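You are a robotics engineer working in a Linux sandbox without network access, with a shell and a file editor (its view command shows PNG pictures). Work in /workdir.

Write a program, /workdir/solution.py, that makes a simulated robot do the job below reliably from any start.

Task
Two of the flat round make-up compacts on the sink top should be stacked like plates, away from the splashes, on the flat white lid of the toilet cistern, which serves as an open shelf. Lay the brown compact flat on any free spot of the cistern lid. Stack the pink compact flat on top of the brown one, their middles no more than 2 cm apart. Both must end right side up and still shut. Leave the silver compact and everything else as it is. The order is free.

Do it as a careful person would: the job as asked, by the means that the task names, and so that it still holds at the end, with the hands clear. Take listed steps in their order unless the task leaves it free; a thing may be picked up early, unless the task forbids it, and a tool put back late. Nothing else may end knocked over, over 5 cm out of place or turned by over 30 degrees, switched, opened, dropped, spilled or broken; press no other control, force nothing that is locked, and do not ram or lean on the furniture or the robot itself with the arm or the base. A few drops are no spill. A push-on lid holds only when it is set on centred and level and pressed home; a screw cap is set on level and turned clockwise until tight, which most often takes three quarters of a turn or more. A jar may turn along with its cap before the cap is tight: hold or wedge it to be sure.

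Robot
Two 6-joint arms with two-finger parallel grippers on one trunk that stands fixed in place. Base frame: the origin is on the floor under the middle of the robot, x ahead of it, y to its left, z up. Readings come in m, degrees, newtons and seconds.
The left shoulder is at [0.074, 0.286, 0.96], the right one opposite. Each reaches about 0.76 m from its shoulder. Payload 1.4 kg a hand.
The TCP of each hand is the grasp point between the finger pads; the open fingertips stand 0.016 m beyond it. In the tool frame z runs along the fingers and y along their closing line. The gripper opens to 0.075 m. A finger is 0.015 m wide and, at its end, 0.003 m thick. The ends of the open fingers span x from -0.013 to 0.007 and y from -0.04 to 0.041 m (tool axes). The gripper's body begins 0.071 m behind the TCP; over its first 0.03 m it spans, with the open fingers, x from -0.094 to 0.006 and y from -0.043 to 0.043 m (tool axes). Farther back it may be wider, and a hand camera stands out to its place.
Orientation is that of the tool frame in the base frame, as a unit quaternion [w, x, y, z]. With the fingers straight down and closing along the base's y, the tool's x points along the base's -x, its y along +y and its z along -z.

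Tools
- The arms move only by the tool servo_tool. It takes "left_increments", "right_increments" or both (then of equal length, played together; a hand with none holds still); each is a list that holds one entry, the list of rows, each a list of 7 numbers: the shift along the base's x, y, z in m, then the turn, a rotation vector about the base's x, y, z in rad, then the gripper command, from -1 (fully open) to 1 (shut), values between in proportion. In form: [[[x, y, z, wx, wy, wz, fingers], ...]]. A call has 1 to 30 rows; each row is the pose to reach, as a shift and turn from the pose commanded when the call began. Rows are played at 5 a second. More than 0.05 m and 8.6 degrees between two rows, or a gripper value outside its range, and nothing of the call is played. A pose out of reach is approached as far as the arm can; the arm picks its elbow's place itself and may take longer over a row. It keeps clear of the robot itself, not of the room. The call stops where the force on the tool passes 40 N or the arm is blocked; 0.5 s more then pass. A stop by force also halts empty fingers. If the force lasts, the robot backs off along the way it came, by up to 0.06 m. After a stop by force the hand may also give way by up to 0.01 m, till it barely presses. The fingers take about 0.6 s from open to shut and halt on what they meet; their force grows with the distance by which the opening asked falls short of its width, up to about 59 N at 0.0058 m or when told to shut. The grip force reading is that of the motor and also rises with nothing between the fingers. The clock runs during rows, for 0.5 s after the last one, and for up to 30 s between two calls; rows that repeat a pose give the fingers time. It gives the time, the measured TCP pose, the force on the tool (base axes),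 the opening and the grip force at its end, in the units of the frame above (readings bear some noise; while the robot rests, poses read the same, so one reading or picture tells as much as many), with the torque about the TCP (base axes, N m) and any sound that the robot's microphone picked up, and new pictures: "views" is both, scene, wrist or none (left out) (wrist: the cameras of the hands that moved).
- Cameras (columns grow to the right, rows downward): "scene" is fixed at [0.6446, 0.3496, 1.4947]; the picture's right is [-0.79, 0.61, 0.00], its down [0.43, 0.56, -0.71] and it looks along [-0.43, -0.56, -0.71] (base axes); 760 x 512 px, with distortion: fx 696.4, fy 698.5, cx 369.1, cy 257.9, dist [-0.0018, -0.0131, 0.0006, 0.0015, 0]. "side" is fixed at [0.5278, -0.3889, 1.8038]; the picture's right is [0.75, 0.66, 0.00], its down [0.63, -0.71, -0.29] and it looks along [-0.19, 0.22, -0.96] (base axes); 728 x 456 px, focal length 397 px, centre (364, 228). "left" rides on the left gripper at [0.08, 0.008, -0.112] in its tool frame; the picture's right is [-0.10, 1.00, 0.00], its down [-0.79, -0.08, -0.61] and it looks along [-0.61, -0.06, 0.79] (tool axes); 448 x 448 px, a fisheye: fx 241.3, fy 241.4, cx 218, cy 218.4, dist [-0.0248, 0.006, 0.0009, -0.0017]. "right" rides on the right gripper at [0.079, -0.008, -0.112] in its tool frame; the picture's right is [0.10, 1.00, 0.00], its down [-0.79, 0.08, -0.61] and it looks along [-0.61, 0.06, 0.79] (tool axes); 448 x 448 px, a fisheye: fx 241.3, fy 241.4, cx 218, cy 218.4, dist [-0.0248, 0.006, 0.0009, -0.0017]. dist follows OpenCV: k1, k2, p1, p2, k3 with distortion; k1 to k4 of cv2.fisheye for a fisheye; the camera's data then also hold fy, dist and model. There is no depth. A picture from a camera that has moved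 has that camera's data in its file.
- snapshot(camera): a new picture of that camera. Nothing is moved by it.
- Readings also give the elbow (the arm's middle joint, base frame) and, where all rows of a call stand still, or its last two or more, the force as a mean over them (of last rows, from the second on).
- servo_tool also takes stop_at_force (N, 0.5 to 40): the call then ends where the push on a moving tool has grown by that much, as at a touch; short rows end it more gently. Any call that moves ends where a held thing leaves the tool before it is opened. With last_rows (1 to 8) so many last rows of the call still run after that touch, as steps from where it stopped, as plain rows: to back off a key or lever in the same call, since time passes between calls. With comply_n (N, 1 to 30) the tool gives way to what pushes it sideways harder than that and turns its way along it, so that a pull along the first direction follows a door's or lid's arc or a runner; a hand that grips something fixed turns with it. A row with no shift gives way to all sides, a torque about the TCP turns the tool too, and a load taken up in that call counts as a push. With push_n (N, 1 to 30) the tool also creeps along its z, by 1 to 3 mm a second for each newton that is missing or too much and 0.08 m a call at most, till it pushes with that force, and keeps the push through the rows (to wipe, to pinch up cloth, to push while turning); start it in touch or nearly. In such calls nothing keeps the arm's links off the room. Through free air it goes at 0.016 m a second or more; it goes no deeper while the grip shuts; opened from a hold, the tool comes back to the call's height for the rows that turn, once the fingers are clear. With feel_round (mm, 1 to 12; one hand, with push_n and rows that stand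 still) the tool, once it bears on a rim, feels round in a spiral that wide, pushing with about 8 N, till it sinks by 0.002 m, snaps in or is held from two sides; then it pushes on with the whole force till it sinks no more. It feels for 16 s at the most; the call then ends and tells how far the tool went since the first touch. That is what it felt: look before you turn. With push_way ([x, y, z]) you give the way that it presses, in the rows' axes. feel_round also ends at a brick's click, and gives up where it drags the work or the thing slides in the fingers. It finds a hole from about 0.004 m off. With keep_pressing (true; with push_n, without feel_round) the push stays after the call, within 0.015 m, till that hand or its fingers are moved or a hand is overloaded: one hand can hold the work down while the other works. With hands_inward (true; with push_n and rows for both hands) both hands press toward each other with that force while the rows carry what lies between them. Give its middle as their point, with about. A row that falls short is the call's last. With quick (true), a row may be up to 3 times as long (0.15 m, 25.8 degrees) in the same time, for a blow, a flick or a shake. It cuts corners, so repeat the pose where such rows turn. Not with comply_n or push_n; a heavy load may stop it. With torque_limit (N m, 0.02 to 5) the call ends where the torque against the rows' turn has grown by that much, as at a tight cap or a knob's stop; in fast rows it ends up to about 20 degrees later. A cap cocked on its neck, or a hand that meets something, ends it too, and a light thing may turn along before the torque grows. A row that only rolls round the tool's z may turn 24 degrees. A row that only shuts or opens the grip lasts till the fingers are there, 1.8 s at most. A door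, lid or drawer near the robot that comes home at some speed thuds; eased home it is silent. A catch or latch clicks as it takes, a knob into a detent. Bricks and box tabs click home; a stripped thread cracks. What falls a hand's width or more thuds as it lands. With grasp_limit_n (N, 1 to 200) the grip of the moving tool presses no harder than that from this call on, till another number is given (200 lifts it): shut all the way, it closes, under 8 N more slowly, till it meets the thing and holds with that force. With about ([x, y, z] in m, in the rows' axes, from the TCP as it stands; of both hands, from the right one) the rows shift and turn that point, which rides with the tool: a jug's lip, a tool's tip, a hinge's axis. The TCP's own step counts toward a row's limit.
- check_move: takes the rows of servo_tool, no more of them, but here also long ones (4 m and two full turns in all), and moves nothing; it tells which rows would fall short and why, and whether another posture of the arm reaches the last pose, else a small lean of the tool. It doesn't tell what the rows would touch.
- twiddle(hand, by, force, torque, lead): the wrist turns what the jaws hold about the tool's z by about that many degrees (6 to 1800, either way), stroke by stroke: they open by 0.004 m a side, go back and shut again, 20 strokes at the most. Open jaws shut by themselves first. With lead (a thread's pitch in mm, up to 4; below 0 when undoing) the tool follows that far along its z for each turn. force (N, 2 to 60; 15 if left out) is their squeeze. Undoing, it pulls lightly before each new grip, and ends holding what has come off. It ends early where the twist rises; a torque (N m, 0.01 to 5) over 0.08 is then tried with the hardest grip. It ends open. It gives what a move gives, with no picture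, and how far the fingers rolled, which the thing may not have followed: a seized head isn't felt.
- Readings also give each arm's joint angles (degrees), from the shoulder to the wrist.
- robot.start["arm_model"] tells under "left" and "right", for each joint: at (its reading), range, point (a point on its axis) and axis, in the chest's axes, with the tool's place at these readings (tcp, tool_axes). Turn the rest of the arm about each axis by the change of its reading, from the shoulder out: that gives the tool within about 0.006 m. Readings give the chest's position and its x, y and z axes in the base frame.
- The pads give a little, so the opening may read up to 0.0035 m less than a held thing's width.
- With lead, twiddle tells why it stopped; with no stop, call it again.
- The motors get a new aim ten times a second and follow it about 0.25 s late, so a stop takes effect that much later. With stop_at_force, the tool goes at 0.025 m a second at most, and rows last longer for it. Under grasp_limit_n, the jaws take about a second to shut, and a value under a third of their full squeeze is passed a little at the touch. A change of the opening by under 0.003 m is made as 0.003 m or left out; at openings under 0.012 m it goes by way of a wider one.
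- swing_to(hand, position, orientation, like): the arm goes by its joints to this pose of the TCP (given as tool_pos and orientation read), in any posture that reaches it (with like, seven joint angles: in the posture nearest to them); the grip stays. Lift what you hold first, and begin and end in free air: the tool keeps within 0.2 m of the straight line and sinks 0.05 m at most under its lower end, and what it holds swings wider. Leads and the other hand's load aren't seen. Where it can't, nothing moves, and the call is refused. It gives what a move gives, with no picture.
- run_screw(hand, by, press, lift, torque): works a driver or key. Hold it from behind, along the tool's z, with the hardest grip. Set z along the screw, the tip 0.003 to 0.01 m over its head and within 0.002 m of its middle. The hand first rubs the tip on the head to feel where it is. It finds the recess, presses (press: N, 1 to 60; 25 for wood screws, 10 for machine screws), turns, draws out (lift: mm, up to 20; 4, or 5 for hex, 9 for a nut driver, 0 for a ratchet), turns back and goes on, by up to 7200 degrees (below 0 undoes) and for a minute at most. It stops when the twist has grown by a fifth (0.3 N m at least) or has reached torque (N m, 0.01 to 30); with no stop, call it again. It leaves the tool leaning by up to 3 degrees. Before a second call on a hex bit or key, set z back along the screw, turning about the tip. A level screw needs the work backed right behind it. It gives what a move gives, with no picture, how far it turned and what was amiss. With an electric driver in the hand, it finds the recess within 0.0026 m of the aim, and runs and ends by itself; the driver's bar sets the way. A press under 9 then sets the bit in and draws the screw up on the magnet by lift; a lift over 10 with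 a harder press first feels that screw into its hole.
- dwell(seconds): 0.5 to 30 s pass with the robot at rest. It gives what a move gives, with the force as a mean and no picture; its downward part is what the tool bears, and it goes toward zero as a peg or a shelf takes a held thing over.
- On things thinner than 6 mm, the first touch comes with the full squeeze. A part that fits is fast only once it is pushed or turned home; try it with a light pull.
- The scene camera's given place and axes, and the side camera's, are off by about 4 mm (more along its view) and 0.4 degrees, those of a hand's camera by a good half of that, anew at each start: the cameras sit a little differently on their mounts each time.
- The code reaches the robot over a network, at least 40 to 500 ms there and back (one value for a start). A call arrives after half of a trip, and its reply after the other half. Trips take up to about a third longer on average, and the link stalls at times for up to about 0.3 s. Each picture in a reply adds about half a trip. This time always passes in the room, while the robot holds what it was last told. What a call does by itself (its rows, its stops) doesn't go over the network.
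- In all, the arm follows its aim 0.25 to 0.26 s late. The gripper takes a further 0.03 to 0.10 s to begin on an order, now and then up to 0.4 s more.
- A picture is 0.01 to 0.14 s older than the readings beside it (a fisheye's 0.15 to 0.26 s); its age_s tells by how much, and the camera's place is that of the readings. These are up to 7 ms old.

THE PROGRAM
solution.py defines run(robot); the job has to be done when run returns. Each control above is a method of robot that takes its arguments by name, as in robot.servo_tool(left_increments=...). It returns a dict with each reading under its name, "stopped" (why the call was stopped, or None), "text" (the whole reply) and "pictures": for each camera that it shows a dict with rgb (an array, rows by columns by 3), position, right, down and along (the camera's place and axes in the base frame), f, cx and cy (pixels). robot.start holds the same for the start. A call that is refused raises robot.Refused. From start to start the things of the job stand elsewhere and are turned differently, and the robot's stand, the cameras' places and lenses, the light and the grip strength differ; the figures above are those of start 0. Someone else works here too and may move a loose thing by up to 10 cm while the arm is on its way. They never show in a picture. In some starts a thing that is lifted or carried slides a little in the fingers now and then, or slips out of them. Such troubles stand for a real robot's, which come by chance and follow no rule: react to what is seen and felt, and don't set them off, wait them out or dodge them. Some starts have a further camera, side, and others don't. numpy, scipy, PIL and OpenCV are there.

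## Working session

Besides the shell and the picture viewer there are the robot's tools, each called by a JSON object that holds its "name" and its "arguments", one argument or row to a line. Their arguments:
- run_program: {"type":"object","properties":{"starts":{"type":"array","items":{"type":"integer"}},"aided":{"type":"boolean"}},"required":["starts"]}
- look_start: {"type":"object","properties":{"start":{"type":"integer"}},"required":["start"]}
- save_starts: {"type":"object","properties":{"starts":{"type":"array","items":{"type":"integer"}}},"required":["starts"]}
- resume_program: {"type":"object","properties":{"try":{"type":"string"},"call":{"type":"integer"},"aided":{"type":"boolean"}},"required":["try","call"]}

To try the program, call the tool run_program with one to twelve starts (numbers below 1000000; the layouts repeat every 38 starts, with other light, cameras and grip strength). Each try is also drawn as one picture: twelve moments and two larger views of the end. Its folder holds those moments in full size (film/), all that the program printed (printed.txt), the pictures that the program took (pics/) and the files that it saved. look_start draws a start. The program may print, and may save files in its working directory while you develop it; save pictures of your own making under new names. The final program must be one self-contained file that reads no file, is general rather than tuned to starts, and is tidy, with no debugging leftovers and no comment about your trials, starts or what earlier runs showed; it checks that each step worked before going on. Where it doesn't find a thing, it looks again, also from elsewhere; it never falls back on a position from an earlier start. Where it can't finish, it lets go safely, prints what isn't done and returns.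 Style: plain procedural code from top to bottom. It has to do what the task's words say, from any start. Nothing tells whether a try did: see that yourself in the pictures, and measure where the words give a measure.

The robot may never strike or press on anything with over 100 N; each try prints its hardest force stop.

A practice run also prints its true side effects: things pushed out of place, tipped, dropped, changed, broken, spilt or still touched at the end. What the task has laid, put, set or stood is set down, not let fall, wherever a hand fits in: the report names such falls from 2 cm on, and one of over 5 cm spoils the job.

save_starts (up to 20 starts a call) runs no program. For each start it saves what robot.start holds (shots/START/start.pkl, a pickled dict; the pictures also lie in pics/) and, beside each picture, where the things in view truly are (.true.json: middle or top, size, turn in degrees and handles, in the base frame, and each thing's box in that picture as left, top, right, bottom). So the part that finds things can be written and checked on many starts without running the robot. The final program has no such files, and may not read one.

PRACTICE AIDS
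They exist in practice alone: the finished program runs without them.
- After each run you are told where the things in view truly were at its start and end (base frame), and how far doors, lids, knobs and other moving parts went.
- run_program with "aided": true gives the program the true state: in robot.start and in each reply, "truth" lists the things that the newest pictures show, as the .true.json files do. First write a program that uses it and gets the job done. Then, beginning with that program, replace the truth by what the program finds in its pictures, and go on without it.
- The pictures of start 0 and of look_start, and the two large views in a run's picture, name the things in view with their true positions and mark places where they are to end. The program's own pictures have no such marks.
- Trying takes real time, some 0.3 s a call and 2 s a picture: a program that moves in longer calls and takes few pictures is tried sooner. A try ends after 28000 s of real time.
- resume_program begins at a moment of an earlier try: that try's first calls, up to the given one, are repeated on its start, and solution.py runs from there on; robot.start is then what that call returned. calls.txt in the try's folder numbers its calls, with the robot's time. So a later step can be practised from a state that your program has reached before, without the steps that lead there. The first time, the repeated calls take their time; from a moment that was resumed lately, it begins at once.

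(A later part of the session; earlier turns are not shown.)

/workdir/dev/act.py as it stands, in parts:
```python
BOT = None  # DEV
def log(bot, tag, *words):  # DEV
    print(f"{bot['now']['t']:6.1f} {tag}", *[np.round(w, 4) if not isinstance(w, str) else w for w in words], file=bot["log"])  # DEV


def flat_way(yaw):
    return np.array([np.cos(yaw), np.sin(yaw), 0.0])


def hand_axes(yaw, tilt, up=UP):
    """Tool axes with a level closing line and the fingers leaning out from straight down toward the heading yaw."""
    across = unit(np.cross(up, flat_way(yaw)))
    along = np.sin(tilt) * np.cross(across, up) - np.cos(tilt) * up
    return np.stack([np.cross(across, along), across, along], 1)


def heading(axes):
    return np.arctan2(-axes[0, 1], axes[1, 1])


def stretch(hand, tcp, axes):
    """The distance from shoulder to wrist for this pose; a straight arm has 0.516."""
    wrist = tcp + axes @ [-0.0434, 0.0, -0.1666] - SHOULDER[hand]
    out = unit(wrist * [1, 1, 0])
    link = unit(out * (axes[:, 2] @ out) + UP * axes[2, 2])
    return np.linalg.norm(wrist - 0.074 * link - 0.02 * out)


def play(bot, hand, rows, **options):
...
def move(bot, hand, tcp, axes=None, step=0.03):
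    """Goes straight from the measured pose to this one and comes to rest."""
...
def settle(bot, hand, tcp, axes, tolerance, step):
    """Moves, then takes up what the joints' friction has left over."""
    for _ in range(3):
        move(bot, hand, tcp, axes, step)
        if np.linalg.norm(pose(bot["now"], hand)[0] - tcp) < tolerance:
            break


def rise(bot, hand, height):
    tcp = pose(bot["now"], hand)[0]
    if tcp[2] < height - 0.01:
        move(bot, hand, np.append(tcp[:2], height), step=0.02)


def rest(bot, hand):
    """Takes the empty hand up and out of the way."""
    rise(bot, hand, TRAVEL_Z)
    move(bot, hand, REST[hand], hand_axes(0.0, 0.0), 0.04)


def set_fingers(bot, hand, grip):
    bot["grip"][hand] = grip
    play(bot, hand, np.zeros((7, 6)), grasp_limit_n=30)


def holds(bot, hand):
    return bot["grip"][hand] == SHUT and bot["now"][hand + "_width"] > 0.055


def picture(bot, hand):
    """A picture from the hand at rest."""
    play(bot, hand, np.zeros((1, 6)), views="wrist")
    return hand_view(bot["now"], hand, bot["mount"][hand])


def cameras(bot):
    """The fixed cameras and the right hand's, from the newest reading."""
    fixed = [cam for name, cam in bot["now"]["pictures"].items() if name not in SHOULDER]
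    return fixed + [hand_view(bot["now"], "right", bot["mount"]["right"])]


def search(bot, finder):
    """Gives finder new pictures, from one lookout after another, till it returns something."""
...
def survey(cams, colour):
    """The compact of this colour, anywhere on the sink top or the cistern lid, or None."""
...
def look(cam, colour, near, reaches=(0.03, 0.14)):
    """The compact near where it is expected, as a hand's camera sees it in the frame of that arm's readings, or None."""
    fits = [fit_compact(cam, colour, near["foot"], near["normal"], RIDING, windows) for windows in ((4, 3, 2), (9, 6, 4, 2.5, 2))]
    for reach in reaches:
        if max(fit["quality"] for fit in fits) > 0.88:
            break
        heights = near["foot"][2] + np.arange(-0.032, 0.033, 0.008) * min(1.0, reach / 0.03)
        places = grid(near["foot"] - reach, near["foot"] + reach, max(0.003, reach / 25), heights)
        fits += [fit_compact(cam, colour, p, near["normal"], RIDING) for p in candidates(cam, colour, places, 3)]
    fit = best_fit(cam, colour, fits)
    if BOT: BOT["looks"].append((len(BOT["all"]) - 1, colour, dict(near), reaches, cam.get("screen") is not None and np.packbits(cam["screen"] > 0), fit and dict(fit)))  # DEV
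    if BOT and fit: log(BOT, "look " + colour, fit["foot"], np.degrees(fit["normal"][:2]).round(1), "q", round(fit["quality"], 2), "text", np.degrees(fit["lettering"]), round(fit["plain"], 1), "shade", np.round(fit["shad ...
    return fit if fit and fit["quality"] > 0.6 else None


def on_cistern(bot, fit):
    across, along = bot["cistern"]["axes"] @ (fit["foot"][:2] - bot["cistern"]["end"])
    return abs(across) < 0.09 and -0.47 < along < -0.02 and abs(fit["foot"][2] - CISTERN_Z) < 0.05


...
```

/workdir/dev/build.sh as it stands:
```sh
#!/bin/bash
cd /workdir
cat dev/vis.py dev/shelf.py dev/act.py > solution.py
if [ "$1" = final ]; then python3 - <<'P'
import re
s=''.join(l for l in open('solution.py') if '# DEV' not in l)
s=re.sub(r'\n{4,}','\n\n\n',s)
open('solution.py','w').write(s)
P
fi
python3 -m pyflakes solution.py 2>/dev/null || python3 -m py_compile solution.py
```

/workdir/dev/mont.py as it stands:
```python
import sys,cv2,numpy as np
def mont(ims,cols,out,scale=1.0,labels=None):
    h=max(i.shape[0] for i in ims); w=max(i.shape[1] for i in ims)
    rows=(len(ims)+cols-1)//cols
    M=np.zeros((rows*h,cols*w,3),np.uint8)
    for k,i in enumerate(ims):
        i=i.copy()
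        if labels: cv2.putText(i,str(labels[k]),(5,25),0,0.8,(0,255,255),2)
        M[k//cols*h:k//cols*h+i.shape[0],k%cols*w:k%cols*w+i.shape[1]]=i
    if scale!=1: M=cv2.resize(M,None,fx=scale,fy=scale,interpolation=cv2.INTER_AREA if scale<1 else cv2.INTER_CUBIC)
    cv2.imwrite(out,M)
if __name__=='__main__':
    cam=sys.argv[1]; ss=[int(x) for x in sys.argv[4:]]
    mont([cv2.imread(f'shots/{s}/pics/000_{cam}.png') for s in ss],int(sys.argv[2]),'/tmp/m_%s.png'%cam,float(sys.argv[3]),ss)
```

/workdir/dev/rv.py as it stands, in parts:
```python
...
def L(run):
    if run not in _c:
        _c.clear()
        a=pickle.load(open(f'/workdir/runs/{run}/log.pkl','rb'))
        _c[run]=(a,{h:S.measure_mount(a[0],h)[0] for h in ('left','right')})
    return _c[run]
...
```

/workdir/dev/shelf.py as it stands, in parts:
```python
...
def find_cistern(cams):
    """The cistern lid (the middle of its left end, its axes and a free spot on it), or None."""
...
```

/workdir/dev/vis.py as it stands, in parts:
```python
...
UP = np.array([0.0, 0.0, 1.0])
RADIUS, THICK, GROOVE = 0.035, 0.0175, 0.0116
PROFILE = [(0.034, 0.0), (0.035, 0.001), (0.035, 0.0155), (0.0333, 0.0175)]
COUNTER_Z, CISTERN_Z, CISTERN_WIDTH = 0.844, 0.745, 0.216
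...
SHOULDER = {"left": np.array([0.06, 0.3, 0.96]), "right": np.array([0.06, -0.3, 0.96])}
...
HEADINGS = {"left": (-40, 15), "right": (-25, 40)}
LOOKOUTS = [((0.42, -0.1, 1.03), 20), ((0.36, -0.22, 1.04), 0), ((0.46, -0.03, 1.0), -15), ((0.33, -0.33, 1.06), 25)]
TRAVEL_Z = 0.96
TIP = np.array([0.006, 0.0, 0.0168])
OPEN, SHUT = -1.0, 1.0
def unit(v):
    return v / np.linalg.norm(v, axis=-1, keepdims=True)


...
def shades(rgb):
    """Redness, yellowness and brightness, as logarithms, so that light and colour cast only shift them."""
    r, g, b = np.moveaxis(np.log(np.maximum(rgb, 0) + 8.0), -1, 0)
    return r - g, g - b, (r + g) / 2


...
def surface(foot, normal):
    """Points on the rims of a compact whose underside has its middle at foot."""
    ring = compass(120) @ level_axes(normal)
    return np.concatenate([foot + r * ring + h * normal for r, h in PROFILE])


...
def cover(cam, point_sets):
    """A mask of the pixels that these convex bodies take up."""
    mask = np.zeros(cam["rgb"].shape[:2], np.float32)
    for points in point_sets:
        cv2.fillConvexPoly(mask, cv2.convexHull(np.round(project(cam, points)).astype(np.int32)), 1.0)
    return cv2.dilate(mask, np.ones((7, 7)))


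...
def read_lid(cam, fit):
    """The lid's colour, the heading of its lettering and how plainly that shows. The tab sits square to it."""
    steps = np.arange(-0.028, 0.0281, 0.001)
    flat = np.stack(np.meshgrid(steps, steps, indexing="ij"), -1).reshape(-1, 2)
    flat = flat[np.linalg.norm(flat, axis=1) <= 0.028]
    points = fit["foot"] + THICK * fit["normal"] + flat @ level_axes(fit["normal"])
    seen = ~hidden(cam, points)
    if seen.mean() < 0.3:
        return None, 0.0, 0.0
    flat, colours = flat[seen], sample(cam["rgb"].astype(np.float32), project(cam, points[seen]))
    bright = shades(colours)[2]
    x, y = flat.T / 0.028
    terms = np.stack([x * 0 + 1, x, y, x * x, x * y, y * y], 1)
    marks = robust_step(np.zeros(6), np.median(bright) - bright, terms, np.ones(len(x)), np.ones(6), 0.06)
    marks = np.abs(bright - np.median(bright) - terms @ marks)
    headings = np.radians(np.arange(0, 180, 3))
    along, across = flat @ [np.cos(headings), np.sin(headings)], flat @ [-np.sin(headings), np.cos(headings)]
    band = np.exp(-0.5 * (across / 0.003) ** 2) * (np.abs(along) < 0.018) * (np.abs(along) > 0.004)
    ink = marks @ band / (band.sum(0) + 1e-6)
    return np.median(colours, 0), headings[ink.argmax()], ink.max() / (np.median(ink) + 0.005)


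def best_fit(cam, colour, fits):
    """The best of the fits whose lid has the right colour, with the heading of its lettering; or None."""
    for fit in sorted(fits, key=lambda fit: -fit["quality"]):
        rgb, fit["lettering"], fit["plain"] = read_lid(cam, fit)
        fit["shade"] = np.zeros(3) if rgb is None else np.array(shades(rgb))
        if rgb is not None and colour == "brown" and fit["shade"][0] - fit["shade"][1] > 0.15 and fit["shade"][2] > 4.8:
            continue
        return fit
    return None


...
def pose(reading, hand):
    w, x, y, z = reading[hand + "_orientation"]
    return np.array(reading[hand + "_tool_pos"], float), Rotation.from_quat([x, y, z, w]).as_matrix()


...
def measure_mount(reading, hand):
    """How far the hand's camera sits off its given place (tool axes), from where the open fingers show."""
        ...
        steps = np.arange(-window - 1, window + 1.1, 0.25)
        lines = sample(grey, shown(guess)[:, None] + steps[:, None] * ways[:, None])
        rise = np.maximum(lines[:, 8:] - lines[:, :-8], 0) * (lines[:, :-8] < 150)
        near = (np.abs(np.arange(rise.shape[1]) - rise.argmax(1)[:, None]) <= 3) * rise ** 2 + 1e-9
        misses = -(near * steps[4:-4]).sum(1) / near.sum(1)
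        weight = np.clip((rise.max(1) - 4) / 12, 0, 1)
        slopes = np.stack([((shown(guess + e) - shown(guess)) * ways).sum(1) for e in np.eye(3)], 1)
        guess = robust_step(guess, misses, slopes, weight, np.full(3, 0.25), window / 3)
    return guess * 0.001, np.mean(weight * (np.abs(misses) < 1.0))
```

View /workdir/runs/008_start8/film.png

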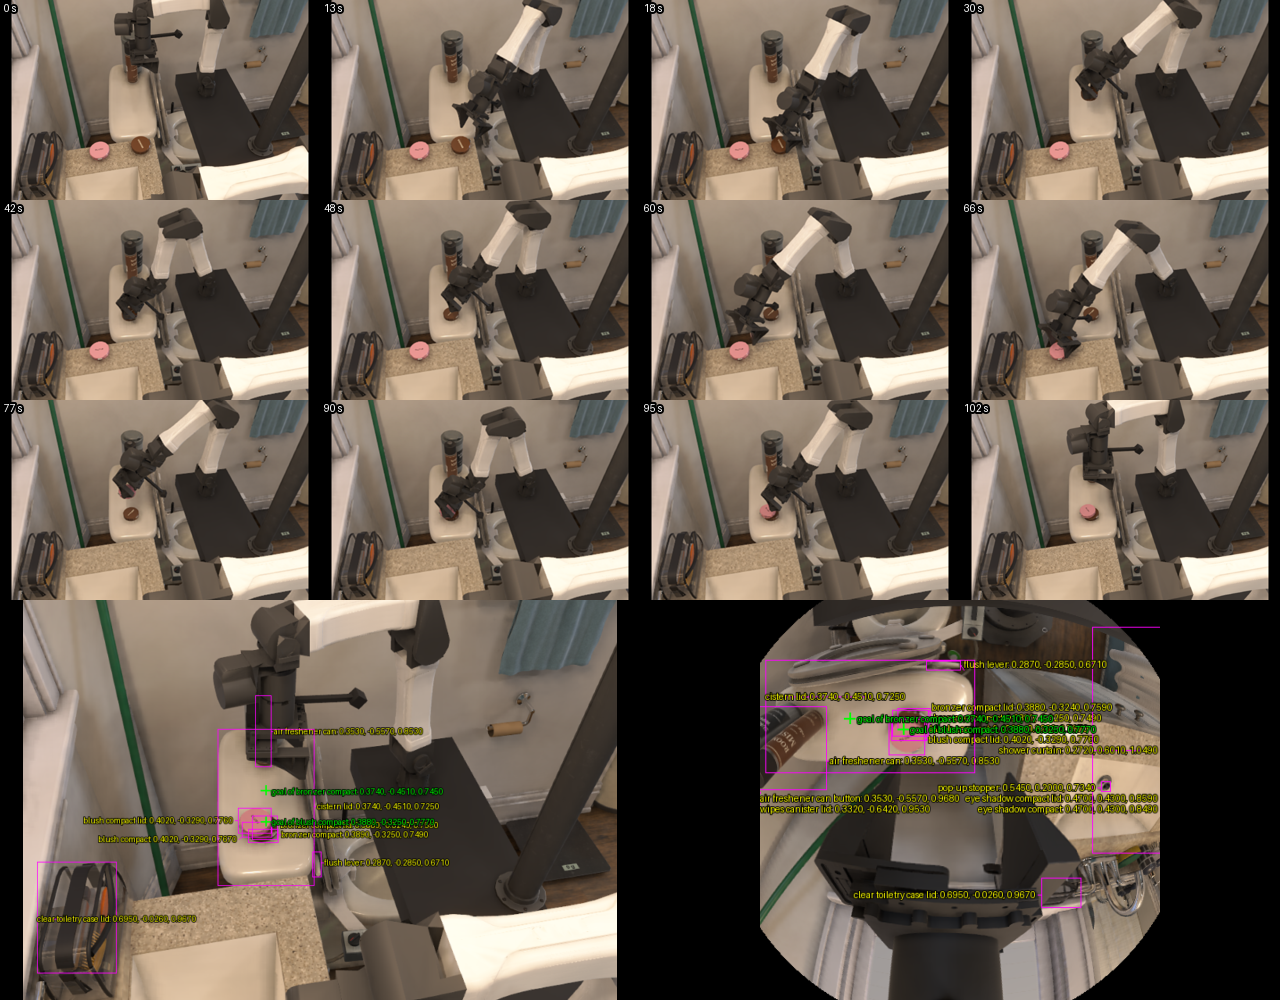

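```bash
cd /workdir && cp dev/act.py dev/act_008.py && cp dev/vis.py dev/vis_008.py && python3 - <<'P'
s=open('dev/act.py').read()
head=s[:s.index('def on_cistern')]
tail='''def cistern_place(bot, point):
    """How far a point lies behind the cistern lid's middle line, and how far to the left of its left end."""
    return bot["cistern"]["axes"] @ (point[:2] - bot["cistern"]["end"])


def on_cistern(bot, point):
    across, along = cistern_place(bot, point)
    return abs(across) < 0.09 and -0.47 < along < -0.02


def cistern_heading(bot, point):
    """A heading at the cistern that keeps the hand's camera between the sink top and the raised toilet lid."""
    return np.arcsin(np.clip((cistern_place(bot, point)[1] + 0.047) / 0.135, -0.92, 0.0))


def grip_pose(fit, axes, gap=0.0):
    """Where the TCP stands when the fingertips flank the compact's middle, or are still gap away along their line."""
    return fit["foot"] - axes @ (TIP + [0.0, 0.0, gap])


def plan_grasp(bot, hand, fit):
    """Heading and tilt of a grasp that keeps the fingers off the lid's tab, and how far it lies out of easy reach."""
    first, last = HEADINGS[hand]
    if on_cistern(bot, fit["foot"]):
        first, last = np.degrees(cistern_heading(bot, fit["foot"])) + [-10, 10]
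    x, y, _ = fit["foot"] - SHOULDER[hand]
    plans = []
    for yaw in np.arange(first, last + 1, 5):
        for tilt in np.arange(44, 55, 2):
            axes = hand_axes(np.radians(yaw), np.radians(tilt), fit["normal"])
            beyond = max(0.0, stretch(hand, grip_pose(fit, axes), axes) - 0.5)
            tab = np.degrees(np.arccos(abs(np.cos(fit["lettering"] - np.radians(yaw)))))
            cost = 0.5 * abs(yaw - np.degrees(np.arctan2(y, x))) + 3 * max(0, 42 - tab) + 3 * tilt + 8000 * beyond
            plans.append((cost, np.radians(yaw), np.radians(tilt), beyond))
    return min(plans)[1:]


def better_hand(bot, fit):
    beyond = {hand: plan_grasp(bot, hand, fit)[2] for hand in SHOULDER}
    return "right" if beyond["right"] <= beyond["left"] + 0.008 else "left"


def in_hand(bot, hand, fit):
    """The compact's place in tool axes."""
    tcp, axes = pose(bot["now"], hand)
    return {"foot": (fit["foot"] - tcp) @ axes, "normal": fit["normal"] @ axes}


def bite(held):
    """How far down the compact's rim the fingers reach where it is widest."""
    tip = TIP - held["foot"]
    return PROFILE[2][1] - max(0.0, tip @ held["normal"]) - abs(tip @ np.cross([0, 1, 0], held["normal"]))


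def close_in(bot, hand, colour, fit):
    """Approaches along the fingers' line, looking at each stage. Returns the compact and whether they flank it."""
    yaw, tilt, _ = plan_grasp(bot, hand, fit)
    rise(bot, hand, TRAVEL_Z)
    axes = hand_axes(yaw, tilt)
    move(bot, hand, np.append(grip_pose(fit, axes, GAPS[0])[:2], TRAVEL_Z), axes)
    gaps = list(GAPS)
    while gaps:
        gap = gaps.pop(0)
        axes = hand_axes(yaw, tilt, fit["normal"])
        settle(bot, hand, grip_pose(fit, axes, gap), axes, 0.0015 + gap / 10, 0.01 + gap / 6)
        last, fit = fit, look(picture(bot, hand), colour, fit)
        if fit is None:
            raise RuntimeError(f"the {colour} compact isn't in front of the hand")
        tcp, axes = pose(bot["now"], hand); off = tcp - grip_pose(fit, axes, gap)  # DEV
        log(bot, "off", gap, (1000 * np.array([off @ flat_way(yaw), off @ axes[:, 1], off @ fit["normal"]])).round(1), "tips", np.round([(tcp + axes @ (TIP + [0, s * 0.0375, 0]) - fit["foot"]) @ fit["normal"] * 1000 for s in (-1, 1)], 1), "bite", round(1000 * bite(in_hand(bot, hand, fit)), 1))  # DEV
        if np.linalg.norm(fit["foot"] - last["foot"]) > 0.03 + gap / 4:
            log(bot, "MOVED", fit["foot"] - last["foot"])  # DEV
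            return fit, False
        if gap == GAPS[0]:
            if hand == "right" and better_hand(bot, fit) == "left":
                return fit, False
            yaw, tilt, _ = plan_grasp(bot, hand, fit)
            log(bot, "plan", np.degrees([yaw, tilt]), _, "text", np.degrees(fit["lettering"]))  # DEV
        seen = in_hand(bot, hand, fit)
        if bite(seen) > 0.0115 or gap > GAPS[-1] and abs(seen["foot"][1]) < 0.004:
            gaps = [nearer for nearer in gaps if nearer < gap]
    return fit, True


def pick(bot, hand, colour, fit):
    """Grips the compact that the fingers flank and lifts it a little."""
    set_fingers(bot, hand, SHUT)
    if not holds(bot, hand):
        raise RuntimeError(f"the fingers missed the {colour} compact")
    tcp, axes = pose(bot["now"], hand)
    bot["source"] = dict(fit, yaw=heading(axes))
    bot["held"] = dict(in_hand(bot, hand, fit), colour=colour)
    bot["held"]["foot"][1] = 0.0
    move(bot, hand, tcp + LIFT * UP, step=0.01)
    view_past_held(bot, hand)


def held_at(bot, hand):
    tcp, axes = pose(bot["now"], hand)
    return {"foot": tcp + axes @ bot["held"]["foot"], "normal": axes @ bot["held"]["normal"]}


def view_past_held(bot, hand):
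    """Measures how the compact now sits in the fingers, and returns the picture with that compact masked."""
    cam, held = picture(bot, hand), bot["held"]
    check_held(bot, hand)
    fit = look(cam, held["colour"], held_at(bot, hand), (0.02,))
    if fit:
        held.update(in_hand(bot, hand, fit))
    log(bot, "held", (held["foot"] * 1000).round(1), np.degrees([np.arctan2(-held["normal"][0], -held["normal"][2]), held["normal"][1]]).round(1), "bite", round(1000 * bite(held), 1))  # DEV
    return dict(cam, screen=cover(cam, [surface(**held_at(bot, hand))]))


def check_held(bot, hand):
    if not holds(bot, hand):
        raise RuntimeError(f"the {bot['held']['colour']} compact slipped out of the fingers")


def bring(bot, hand, foot, normal, yaw, tolerance):
    """Takes the held compact's underside to foot, square to normal."""
    held = bot["held"]
    axes = hand_axes(yaw, min(np.arctan2(-held["normal"][0], -held["normal"][2]), np.radians(56)), normal)
    settle(bot, hand, foot - axes @ held["foot"], axes, tolerance, 0.02)
    check_held(bot, hand)


def source_normal(bot, yaw):
    """The upright as the arm's readings have it at this heading, judged by how the held compact lay."""
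    return Rotation.from_rotvec(UP * (yaw - bot["source"]["yaw"])).apply(bot["source"]["normal"])


def carry_to_edge(bot):
    """Takes the held compact along the sink top to where the gap to the cistern is narrow, and checks the hold."""
    cistern, source = bot["cistern"], bot["source"]
    yaw = (source["yaw"] + cistern_heading(bot, cistern["spot"])) / 2
    edge = np.append(cistern["end"] + [0.0, 0.1] @ cistern["axes"], source["foot"][2] + LIFT)
    bring(bot, "right", edge, source_normal(bot, yaw), yaw, 0.02)
    view_past_held(bot, "right")


def touch_down(bot, hand, depth):
    """Lowers the held compact with a light push till it sinks no more, by depth at the most."""
    top = level = pose(bot["now"], hand)[0][2]
    while top - level < depth:
        play(bot, hand, np.zeros((6, 6)), push_n=3, push_way=[0, 0, -1])
        before, level = level, pose(bot["now"], hand)[0][2]
        if before - level < 0.0015:
            return
    raise RuntimeError("nothing bore the compact where it was to be set down")


def release(bot, hand):
    """Opens the fingers, draws them back and returns the compact as it is then seen to lie, or None."""
    (tcp, axes), left = pose(bot["now"], hand), held_at(bot, hand)
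    set_fingers(bot, hand, OPEN)
    move(bot, hand, tcp + 0.07 * UP - 0.03 * flat_way(heading(axes)), step=0.01)
    return look(picture(bot, hand), bot["held"]["colour"], left)


def lay(bot, hand, foot, yaw, margin):
    """Sets the held compact down on a bare place whose height is known within margin, and returns it as it lies."""
    normal = source_normal(bot, yaw)
    bring(bot, hand, np.append(foot[:2], max(bot["source"]["foot"][2], foot[2]) + LIFT), normal, yaw, 0.02)
    bring(bot, hand, foot + margin * UP, normal, yaw, 0.01)
    view_past_held(bot, hand)
    touch_down(bot, hand, 2 * margin + 0.01)
    return release(bot, hand)


def seat(top, base):
    """How far one compact lies aside of the other's middle (a vector), and how high over its lid."""
    apart = top["foot"] - base["foot"]
    height = apart @ base["normal"]
    return apart - height * base["normal"], height - THICK


def hover(bot, base, gap, aside=0.0):
    """Holds the pink compact gap over the brown one's lid."""
    foot = base["foot"] + (THICK + gap) * base["normal"] + aside
    bring(bot, "right", foot, base["normal"], cistern_heading(bot, base["foot"]), 0.0025 + gap / 10)


def stack(bot, known):
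    """Centres the held pink compact over the brown one by sight, and sets it down."""
    base, gap = known["brown"], 0.05
    over = np.append(base["foot"][:2], bot["source"]["foot"][2] + LIFT)
    bring(bot, "right", over, base["normal"], cistern_heading(bot, over), 0.02)
    for _ in range(8):
        hover(bot, base, gap)
        base = known["brown"] = look(view_past_held(bot, "right"), "brown", base)
        if base is None or not on_cistern(bot, base["foot"]):
            raise RuntimeError("the brown compact doesn't show on the cistern lid")
        aside, above = seat(held_at(bot, "right"), base)
        log(bot, "seat", (aside * 1000).round(1), above * 1000)  # DEV
        if np.linalg.norm(aside) < 0.006 and above < 0.022:
            break
        gap = 0.035 if np.linalg.norm(aside) > 0.02 else 0.016
    else:
        raise RuntimeError("the pink compact couldn't be centred over the brown one")
    # The soft arm gives way outward as it presses down, so the aim lies short by that much.
    aim = -0.008 * unit((base["foot"] - SHOULDER["right"]) * [1, 1, 0])
    for tries_left in (2, 1, 0):
        hover(bot, base, 0.005, aim)
        touch_down(bot, "right", 0.018)
        aside, _ = seat(held_at(bot, "right"), base)
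        log(bot, "down", (aside * 1000).round(1), _ * 1000)  # DEV
        if np.linalg.norm(aside) < 0.008 or not tries_left:
            break
        aim = aim - aside
        move(bot, "right", pose(bot["now"], "right")[0] + 0.02 * UP, step=0.01)
    known["pink"] = release(bot, "right")
    if known["pink"]: log(bot, "final seat", (seat(known["pink"], base)[0] * 1000).round(1), seat(known["pink"], base)[1] * 1000)  # DEV


def brown_laid(bot, known):
    return bot["laid"] and known["brown"] is not None and on_cistern(bot, known["brown"]["foot"])


def stacked(bot, known):
    if not brown_laid(bot, known) or known["pink"] is None:
        return False
    aside, above = seat(known["pink"], known["brown"])
    level = known["pink"]["normal"] @ known["brown"]["normal"] > np.cos(np.radians(6))
    return np.linalg.norm(aside) < 0.014 and abs(above) < 0.01 and level


def advance(bot, known):
    """Makes the next move of the job, and notes in known where it leaves the compacts."""
    bot["cistern"] = bot["cistern"] or search(bot, find_cistern)
    if bot["cistern"] is None:
        raise RuntimeError("no free spot on the cistern lid was found")
    colour = "pink" if brown_laid(bot, known) else "brown"
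    fit, known[colour] = known[colour], None
    if fit is None:
        known[colour] = search(bot, lambda cams: survey(cams, colour))
        if known[colour] is None:
            raise RuntimeError(f"the {colour} compact wasn't found")
        return
    hand = better_hand(bot, fit)
    log(bot, "advance " + colour, fit["foot"], hand, [plan_grasp(bot, h, fit)[2] for h in SHOULDER])  # DEV
    fit, flanked = close_in(bot, hand, colour, fit)
    if not flanked:
        known[colour] = fit
        rest(bot, hand)
        return
    pick(bot, hand, colour, fit)
    if hand == "left":
        known[colour] = lay(bot, hand, fit["foot"] - [0.12, 0.0, 0.0], bot["source"]["yaw"], 0.012)
        rest(bot, hand)
        return
    if not on_cistern(bot, fit["foot"]):
        carry_to_edge(bot)
    if colour == "pink":
        stack(bot, known)
    else:
        spot = bot["cistern"]["spot"]
        known["brown"] = lay(bot, hand, spot, cistern_heading(bot, spot), 0.035)
        bot["laid"] = True


def clear_hand(bot, hand, known):
    """Puts a compact that is still held back where it was taken, and takes the hand out of the way."""
    if holds(bot, hand):
        rise(bot, hand, COUNTER_Z + 0.06)
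        known[bot["held"]["colour"]] = lay(bot, hand, bot["source"]["foot"], bot["source"]["yaw"], 0.012)
    elif bot["grip"][hand] == SHUT:
        rise(bot, hand, pose(bot["now"], hand)[0][2] + 0.04)
        set_fingers(bot, hand, OPEN)
    rest(bot, hand)


def let_go(bot, known):
    """Frees both hands and parks them, with further tries where an arm is stopped."""
    for hand in SHOULDER:
        for _ in range(3):
            try:
                clear_hand(bot, hand, known)
                break
            except (RuntimeError, bot["robot"].Refused) as trouble:
                print(f"While clearing the {hand} hand: {trouble}.")


def run(robot):
    bot = {"robot": robot, "now": robot.start, "grip": {"left": OPEN, "right": OPEN}, "laid": False,
           "mount": {hand: measure_mount(robot.start, hand) for hand in SHOULDER}}
    global BOT; BOT = bot; bot.update(log=open("log.txt", "w", buffering=1), all=[robot.start], looks=[])  # DEV
    import pickle  # DEV
    cams = cameras(bot)
    known = {colour: survey(cams, colour) for colour in ("brown", "pink")}
    bot["cistern"] = find_cistern(cams)
    log(bot, "start", str(known), str(bot["cistern"]))  # DEV
    let_go(bot, known)
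    troubles = 0
    for _ in range(24):
        try:
            advance(bot, known)
        except (RuntimeError, robot.Refused) as trouble:
            print(f"Trouble: {trouble}.")
            log(bot, "TROUBLE " + str(trouble))  # DEV
            troubles += 1
            let_go(bot, known)
        if stacked(bot, known) or troubles == 7:
            break
    let_go(bot, known)
    if stacked(bot, known):
        print("Done: the brown compact lies on the cistern lid with the pink one on top.")
    elif brown_laid(bot, known):
        print("Not done: the brown compact lies on the cistern lid, but the pink one isn't stacked on it.")
    else:
        print("Not done: the brown compact isn't seen laid on the cistern lid, and the pink one isn't stacked on it.")
    pickle.dump(bot["all"], open("log.pkl", "wb")); pickle.dump(bot["looks"], open("looks.pkl", "wb"))  # DEV
'''
head=head.replace(''', round(fit["plain"], 1), "shade", np.round(fit["shade"], 2), len(fits))''',''', len(fits))''')
open('dev/act.py','w').write(head+tail)
v=open('dev/vis.py').read()
v=v.replace('TRAVEL_Z = 0.96\n','TRAVEL_Z, LIFT = 0.96, 0.035\nGAPS = (0.12, 0.06, 0.025, 0.025, 0.002, 0.002, 0.002, 0.002)\n')
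v=v.replace('''    """The lid's colour, the heading of its lettering and how plainly that shows. The tab sits square to it."""''','''    """The lid's colour (None if it is hidden) and the heading of its lettering. The tab sits square to that."""''')
v=v.replace("return None, 0.0, 0.0","return None, 0.0")
v=v.replace("return np.median(colours, 0), headings[ink.argmax()], ink.max() / (np.median(ink) + 0.005)","return np.median(colours, 0), headings[ink.argmax()]")
old=v[v.index('        rgb, fit["lettering"], fit["plain"]'):v.index('        return fit\n    return None')]
v=v.replace(old,'''        rgb, fit["lettering"] = read_lid(cam, fit)
        red, yellow, bright = shades(np.zeros(3) if rgb is None else rgb)
        if colour == "brown" and red - yellow > 0.15 and bright > 4.8:
            continue
''')
v=v.replace("    return guess * 0.001, np.mean(weight * (np.abs(misses) < 1.0))","    return guess * 0.001")
open('dev/vis.py','w').write(v)
P
sed -i 's/S.measure_mount(a\[0\],h)\[0\]/S.measure_mount(a[0],h)/' dev/rv.py; grep -n "measure_mount" dev/*.py | grep -v "^dev/act\|^dev/vis"; dev/build.sh; cat > dev/s.sh <<'E'
#!/bin/bash
# usage: s.sh run pattern
for r in "$@"; do echo "== $r"; grep -E "^ *[0-9.]+ (off 0.0[02]|held|seat|down|final|TROUBLE|MOVED|advance|plan)" /workdir/runs/$r/log.txt | cut -c1-110; done
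E
chmod +x dev/s.sh
```

```text
dev/rv.py:10:        _c[run]=(a,{h:S.measure_mount(a[0],h) for h in ('left','right')})
dev/t12.py:6:    bot={'now':d,'mount':{'right':measure_mount(d,'right')[0]}}
dev/t9.py:6:    M=np.array([[*m*1000,q] for m,q in (V.measure_mount(load(s),h) for s in range(58))])
dev/t9.py:10:    print(s,[ (*(m*1000).round(1).tolist(),round(float(q),2)) for m,q in (V.measure_mount(r,'right') for t,r in L if 'right' in r['pictures'] and r['right_width']>.07)])
dev/t9.py:16:                q=np.array(th[n+' compact']['centre']); cam=V.hand_view(r,h,V.measure_mount(L[0][1],h)[0]); t=time.time()
```

{"name": "run_program", "arguments": {
  "starts": [0,22,31,18]
}}

```text
start 0: the program ran to its end; ended at 118 s after 70 calls; force stops 0; side effects: none; picture: runs/009_start0/film.png
truly, at the start (base frame, m): bronzer compact middle [0.357, 0.008, 0.849], turned 89.0 degrees; cistern lid top [0.374, -0.401, 0.745], turned -94.0 degrees; blush compact middle [0.455, 0.011, 0.849], turned -76.0 degrees; bronzer compact lid middle [0.357, 0.008, 0.859], turned to -0.0 degrees (shut 0.0, open 115.0); blush compact lid middle [0.455, 0.011, 0.859], turned to -0.0 degrees (shut 0.0, open 115.0); air freshener can button middle [0.353, -0.507, 0.968], slid to -0.0 (shut 0.0, open 0.004); air freshener can middle [0.353, -0.507, 0.853], turned -135.0 degrees; cistern lid middle [0.374, -0.401, 0.725], turned -94.0 degrees; flush lever middle [0.287, -0.235, 0.671], turned to -0.0 degrees (shut 0.0, open 28.0); wipes canister lid middle [0.332, -0.592, 0.953], turned to -0.0 degrees (shut 0.0, open 120.0); wipes canister middle [0.337, -0.592, 0.846], turned -120.0 degrees; small hairbrush middle [0.679, 0.017, 0.901], turned -97.0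 degrees; travel spray middle [0.675, 0.022, 0.876], turned -94.0 degrees; clear toiletry case lid middle [0.695, 0.024, 0.967], turned to -0.0 degrees (shut 0.0, open 95.0); toilet lid middle [0.238, -0.403, 0.627], turned to 97.5 degrees (shut 0.0, open 98.0); toilet seat middle [0.219, -0.402, 0.626], turned to 97.0 degrees (shut 0.0, open 97.0)
truly, at the end (base frame, m): bronzer compact middle [0.388, -0.283, 0.749], turned 15.0 degrees; cistern lid top [0.374, -0.401, 0.745], turned -94.0 degrees; blush compact middle [0.388, -0.286, 0.767], turned -142.0 degrees; blush compact lid middle [0.388, -0.285, 0.777], turned to -0.0 degrees (shut 0.0, open 115.0); air freshener can button middle [0.353, -0.507, 0.968], slid to -0.0 (shut 0.0, open 0.004); bronzer compact lid middle [0.389, -0.283, 0.759], turned to -0.0 degrees (shut 0.0, open 115.0); eye shadow compact lid middle [0.408, 0.51, 0.859], turned to -0.0 degrees (shut 0.0, open 115.0); eye shadow compact middle [0.408, 0.51, 0.849], turned -90.0 degrees; air freshener can middle [0.353, -0.507, 0.853], turned -135.0 degrees; shower curtain middle [0.272, 0.651, 1.049], its own corners [[-0.031, 0.652, 0.171], [0.605, 0.637, 0.171], [0.58, 0.677, 1.93], [0.0, 0.717, 1.93]], 3% lying open; cistern lid middle [0.374, -0.401, 0.725], turned -94.0 degrees; flush lever middle [0.287, -0.235, 0.671], turned to -0.0 degrees (shut 0.0, open 28.0); wipes canister lid middle [0.332, -0.592, 0.953], turned to -0.0 degrees (shut 0.0, open 120.0); pop-up stopper middle [0.545, 0.25, 0.734], slid to 0.0 (shut 0.0, open 0.012); wipes canister middle [0.337, -0.592, 0.846], turned -120.0 degrees
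truly, parts that move: bronzer compact lid turns from 0 (shut) to 115 (open) degrees: -0 at the start, -0 to -0 on the way, -0 at the end; blush compact lid turns from 0 (shut) to 115 (open) degrees: -0 at the start, -0 to -0 on the way, -0 at the end; air freshener can button slides from 0 (shut) to 4 (open) mm: -0 at the start, -0 to -0 on the way, -0 at the end; flush lever turns from 0 (shut) to 28 (open) degrees: -0 at the start, -0 to -0 on the way, -0 at the end; wipes canister lid turns from 0 (shut) to 120 (open) degrees: -0 at the start, -0 to -0 on the way, -0 at the end; clear toiletry case lid turns from 0 (shut) to 95 (open) degrees: -0 at the start, -0 to -0 on the way, -0 at the end; toilet lid turns from 0 (shut) to 98 (open) degrees: 97.5 at the start, 97.5 to 97.5 on the way, 97.5 at the end; toilet seat turns from 0 (shut) to 97 (open) degrees: 97 at the start, 97 to 97 on the way, 97 at the end
Done: the brown compact lies on the cistern lid with the pink one on top.

start 22: the program ran to its end; ended at 217 s after 101 calls; force stops 0; side effects: none; picture: runs/009_start22/film.png
truly, at the start (base frame, m): bronzer compact middle [0.465, 0.043, 0.849], turned -8.0 degrees; cistern lid top [0.474, -0.351, 0.745], turned -94.0 degrees; blush compact middle [0.699, 0.048, 0.849], turned -68.0 degrees; shower curtain middle [0.372, 0.701, 1.049], its own corners [[0.069, 0.702, 0.171], [0.705, 0.687, 0.171], [0.68, 0.727, 1.93], [0.1, 0.767, 1.93]], 3% lying open; bronzer compact lid middle [0.465, 0.042, 0.859], turned to -0.0 degrees (shut 0.0, open 115.0); eye shadow compact lid middle [0.54, 0.56, 0.859], turned to -0.0 degrees (shut 0.0, open 115.0); eye shadow compact middle [0.54, 0.56, 0.849], turned -90.0 degrees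; air freshener can button middle [0.453, -0.457, 0.968], slid to -0.0 (shut 0.0, open 0.004); flush lever middle [0.387, -0.185, 0.671], turned to -0.0 degrees (shut 0.0, open 28.0); air freshener can middle [0.453, -0.457, 0.853], turned -135.0 degrees; cistern lid middle [0.474, -0.351, 0.725], turned -94.0 degrees; wipes canister lid middle [0.432, -0.542, 0.953], turned to -0.0 degrees (shut 0.0, open 120.0); shower liner middle [0.337, 0.824, 1.089], its own corners [[-0.009, 0.834, 0.252], [0.623, 0.87, 0.25], [0.65, 0.827, 1.93], [0.03, 0.783, 1.93]], 4% lying open; toilet seat middle [0.319, -0.352, 0.626], turned to 97.0 degrees (shut 0.0, open 97.0); toilet lid middle [0.338, -0.353, 0.627], turned to 97.5 degrees (shut 0.0, open 98.0); wipes canister middle [0.437, -0.542, 0.846], turned -120.0 degrees
truly, at the end (base frame, m): bronzer compact middle [0.483, -0.228, 0.749], turned -68.0 degrees; cistern lid top [0.474, -0.351, 0.745], turned -94.0 degrees; blush compact middle [0.486, -0.23, 0.767], turned -140.0 degrees; air freshener can button middle [0.453, -0.457, 0.968], slid to -0.0 (shut 0.0, open 0.004); blush compact lid middle [0.486, -0.23, 0.777], turned to -0.0 degrees (shut 0.0, open 115.0); bronzer compact lid middle [0.483, -0.229, 0.759], turned to -0.0 degrees (shut 0.0, open 115.0); air freshener can middle [0.453, -0.457, 0.853], turned -135.0 degrees; wipes canister lid middle [0.432, -0.542, 0.953], turned to -0.0 degrees (shut 0.0, open 120.0); flush lever middle [0.387, -0.185, 0.671], turned to -0.0 degrees (shut 0.0, open 28.0); cistern lid middle [0.474, -0.351, 0.725], turned -94.0 degrees; wipes canister middle [0.437, -0.542, 0.846], turned -120.0 degrees; eye shadow compact lid middle [0.54, 0.56, 0.859], turned to -0.0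 degrees (shut 0.0, open 115.0); shower curtain middle [0.372, 0.701, 1.049], its own corners [[0.069, 0.702, 0.171], [0.705, 0.687, 0.171], [0.68, 0.727, 1.93], [0.1, 0.767, 1.93]], 3% lying open; eye shadow compact middle [0.54, 0.56, 0.849], turned -90.0 degrees; toilet lid middle [0.338, -0.353, 0.627], turned to 97.5 degrees (shut 0.0, open 98.0); toilet seat middle [0.319, -0.352, 0.626], turned to 97.0 degrees (shut 0.0, open 97.0)
truly, parts that move: bronzer compact lid turns from 0 (shut) to 115 (open) degrees: -0 at the start, -0 to -0 on the way, -0 at the end; eye shadow compact lid turns from 0 (shut) to 115 (open) degrees: -0 at the start, -0 to -0 on the way, -0 at the end; air freshener can button slides from 0 (shut) to 4 (open) mm: -0 at the start, -0 to -0 on the way, -0 at the end; flush lever turns from 0 (shut) to 28 (open) degrees: -0 at the start, -0 to -0 on the way, -0 at the end; wipes canister lid turns from 0 (shut) to 120 (open) degrees: -0 at the start, -0 to -0 on the way, -0 at the end; toilet seat turns from 0 (shut) to 97 (open) degrees: 97 at the start, 97 to 97 on the way, 97 at the end; toilet lid turns from 0 (shut) to 98 (open) degrees: 97.5 at the start, 97.5 to 97.5 on the way, 97.5 at the end; blush compact lid turns from 0 (shut) to 115 (open) degrees: -0 at the start, -0 to 0.1 on the way, -0 at the end
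Trouble: the right arm stopped: stopped in row 4 (right hand): the held thing left the tool; the commanded pose is now the measured one.
Done: the brown compact lies on the cistern lid with the pink one on top.

start 31: the program ran to its end; ended at 107 s after 65 calls; force stops 0; side effects: none; picture: runs/009_start31/film.png
truly, at the start (base frame, m): bronzer compact middle [0.562, -0.006, 0.849], turned -33.0 degrees; cistern lid top [0.474, -0.401, 0.745], turned -94.0 degrees; blush compact middle [0.681, 0.007, 0.849], turned 66.0 degrees; air freshener can button middle [0.453, -0.507, 0.968], slid to -0.0 (shut 0.0, open 0.004); air freshener can middle [0.453, -0.507, 0.853], turned -135.0 degrees; bronzer compact lid middle [0.562, -0.007, 0.859], turned to -0.0 degrees (shut 0.0, open 115.0); flush lever middle [0.387, -0.235, 0.671], turned to -0.0 degrees (shut 0.0, open 28.0); wipes canister lid middle [0.432, -0.592, 0.953], turned to -0.0 degrees (shut 0.0, open 120.0); cistern lid middle [0.474, -0.401, 0.725], turned -94.0 degrees; wipes canister middle [0.437, -0.592, 0.846], turned -120.0 degrees; toilet seat middle [0.319, -0.402, 0.626], turned to 97.0 degrees (shut 0.0, open 97.0); toilet lid middle [0.338, -0.403, 0.627], turned to 97.5 degrees (shut 0.0, open 98.0); blush compact lid middle [0.681, 0.007, 0.859], turned to -0.0 degrees (shut 0.0, open 115.0)
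truly, at the end (base frame, m): bronzer compact middle [0.488, -0.28, 0.749], turned -84.0 degrees; cistern lid top [0.474, -0.401, 0.745], turned -94.0 degrees; blush compact middle [0.49, -0.282, 0.767], turned 13.0 degrees; blush compact lid middle [0.49, -0.282, 0.777], turned to -0.0 degrees (shut 0.0, open 115.0); air freshener can button middle [0.453, -0.507, 0.968], slid to -0.0 (shut 0.0, open 0.004); bronzer compact lid middle [0.488, -0.28, 0.759], turned to -0.0 degrees (shut 0.0, open 115.0); air freshener can middle [0.453, -0.507, 0.853], turned -135.0 degrees; shower curtain middle [0.372, 0.651, 1.049], its own corners [[0.069, 0.652, 0.171], [0.705, 0.637, 0.171], [0.68, 0.677, 1.93], [0.1, 0.717, 1.93]], 3% lying open; flush lever middle [0.387, -0.235, 0.671], turned to -0.0 degrees (shut 0.0, open 28.0); cistern lid middle [0.474, -0.401, 0.725], turned -94.0 degrees; wipes canister lid middle [0.432, -0.592, 0.953], turned to -0.0 degrees (shut 0.0, open 120.0); wipes canister middle [0.437, -0.592, 0.846], turned -120.0 degrees
truly, parts that move: air freshener can button slides from 0 (shut) to 4 (open) mm: -0 at the start, -0 to -0 on the way, -0 at the end; bronzer compact lid turns from 0 (shut) to 115 (open) degrees: -0 at the start, -0 to -0 on the way, -0 at the end; flush lever turns from 0 (shut) to 28 (open) degrees: -0 at the start, -0 to -0 on the way, -0 at the end; wipes canister lid turns from 0 (shut) to 120 (open) degrees: -0 at the start, -0 to -0 on the way, -0 at the end; toilet seat turns from 0 (shut) to 97 (open) degrees: 97 at the start, 97 to 97 on the way, 97 at the end; toilet lid turns from 0 (shut) to 98 (open) degrees: 97.5 at the start, 97.5 to 97.5 on the way, 97.5 at the end; blush compact lid turns from 0 (shut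) to 115 (open) degrees: -0 at the start, -0 to -0 on the way, -0 at the end; clear toiletry case lid turns from 0 (shut) to 95 (open) degrees: -0 at the start, -0 to -0 on the way, -0 at the end
Done: the brown compact lies on the cistern lid with the pink one on top.

start 18: the program ran to its end; ended at 180 s after 91 calls; force stops 0; side effects: none; picture: runs/009_start18/film.png
truly, at the start (base frame, m): bronzer compact middle [0.459, -0.021, 0.849], turned 65.0 degrees; cistern lid top [0.424, -0.401, 0.745], turned -94.0 degrees; blush compact middle [0.661, -0.002, 0.849], turned -73.0 degrees; shower curtain middle [0.322, 0.651, 1.049], its own corners [[0.019, 0.652, 0.171], [0.655, 0.637, 0.171], [0.63, 0.677, 1.93], [0.05, 0.717, 1.93]], 3% lying open; air freshener can button middle [0.403, -0.507, 0.968], slid to -0.0 (shut 0.0, open 0.004); air freshener can middle [0.403, -0.507, 0.853], turned -135.0 degrees; bronzer compact lid middle [0.459, -0.021, 0.859], turned to -0.0 degrees (shut 0.0, open 115.0); eye shadow compact lid middle [0.56, 0.51, 0.859], turned to -0.0 degrees (shut 0.0, open 115.0); eye shadow compact middle [0.56, 0.51, 0.849], turned -90.0 degrees; flush lever middle [0.337, -0.235, 0.671], turned to -0.0 degrees (shut 0.0, open 28.0); cistern lid middle [0.424, -0.401, 0.725], turned -94.0 degrees; wipes canister lid middle [0.382, -0.592, 0.953], turned to -0.0 degrees (shut 0.0, open 120.0); shower liner middle [0.287, 0.774, 1.089], its own corners [[-0.059, 0.784, 0.252], [0.573, 0.82, 0.25], [0.6, 0.777, 1.93], [-0.02, 0.733, 1.93]], 4% lying open; wipes canister middle [0.387, -0.592, 0.846], turned -120.0 degrees; toilet lid middle [0.288, -0.403, 0.627], turned to 97.5 degrees (shut 0.0, open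 98.0); toilet seat middle [0.269, -0.402, 0.626], turned to 97.0 degrees (shut 0.0, open 97.0)
truly, at the end (base frame, m): bronzer compact middle [0.429, -0.271, 0.749], turned 16.0 degrees; cistern lid top [0.424, -0.401, 0.745], turned -94.0 degrees; blush compact middle [0.431, -0.276, 0.767], turned -132.0 degrees; blush compact lid middle [0.431, -0.276, 0.777], turned to -0.0 degrees (shut 0.0, open 115.0); bronzer compact lid middle [0.429, -0.272, 0.759], turned to -0.0 degrees (shut 0.0, open 115.0); air freshener can button middle [0.403, -0.507, 0.968], slid to -0.0 (shut 0.0, open 0.004); shower curtain middle [0.322, 0.651, 1.049], its own corners [[0.019, 0.652, 0.171], [0.655, 0.637, 0.171], [0.63, 0.677, 1.93], [0.05, 0.717, 1.93]], 3% lying open; air freshener can middle [0.403, -0.507, 0.853], turned -135.0 degrees; flush lever middle [0.337, -0.235, 0.671], turned to -0.0 degrees (shut 0.0, open 28.0); cistern lid middle [0.424, -0.401, 0.725], turned -94.0 degrees; wipes canister lid middle [0.382, -0.592, 0.953], turned to -0.0 degrees (shut 0.0, open 120.0); eye shadow compact lid middle [0.56, 0.51, 0.859], turned to -0.0 degrees (shut 0.0, open 115.0); eye shadow compact middle [0.56, 0.51, 0.849], turned -90.0 degrees; wipes canister middle [0.387, -0.592, 0.846], turned -120.0 degrees; pop-up stopper middle [0.595, 0.25, 0.734], slid to 0.0 (shut 0.0, open 0.012)
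truly, parts that move: air freshener can button slides from 0 (shut) to 4 (open) mm: -0 at the start, -0 to -0 on the way, -0 at the end; bronzer compact lid turns from 0 (shut) to 115 (open) degrees: -0 at the start, -0 to -0 on the way, -0 at the end; eye shadow compact lid turns from 0 (shut) to 115 (open) degrees: -0 at the start, -0 to -0 on the way, -0 at the end; flush lever turns from 0 (shut) to 28 (open) degrees: -0 at the start, -0 to -0 on the way, -0 at the end; wipes canister lid turns from 0 (shut) to 120 (open) degrees: -0 at the start, -0 to -0 on the way, -0 at the end; toilet lid turns from 0 (shut) to 98 (open) degrees: 97.5 at the start, 97.5 to 97.5 on the way, 97.5 at the end; toilet seat turns from 0 (shut) to 97 (open) degrees: 97 at the start, 97 to 97 on the way, 97 at the end; pop-up stopper slides from 0 (shut) to 12 (open) mm: 0 at the start, 0 to 0 on the way, 0 at the end
Trouble: the right arm stopped: stopped in row 7 (right hand): the held thing left the tool; the commanded pose is now the measured one.
Done: the brown compact lies on the cistern lid with the pink one on top.
```

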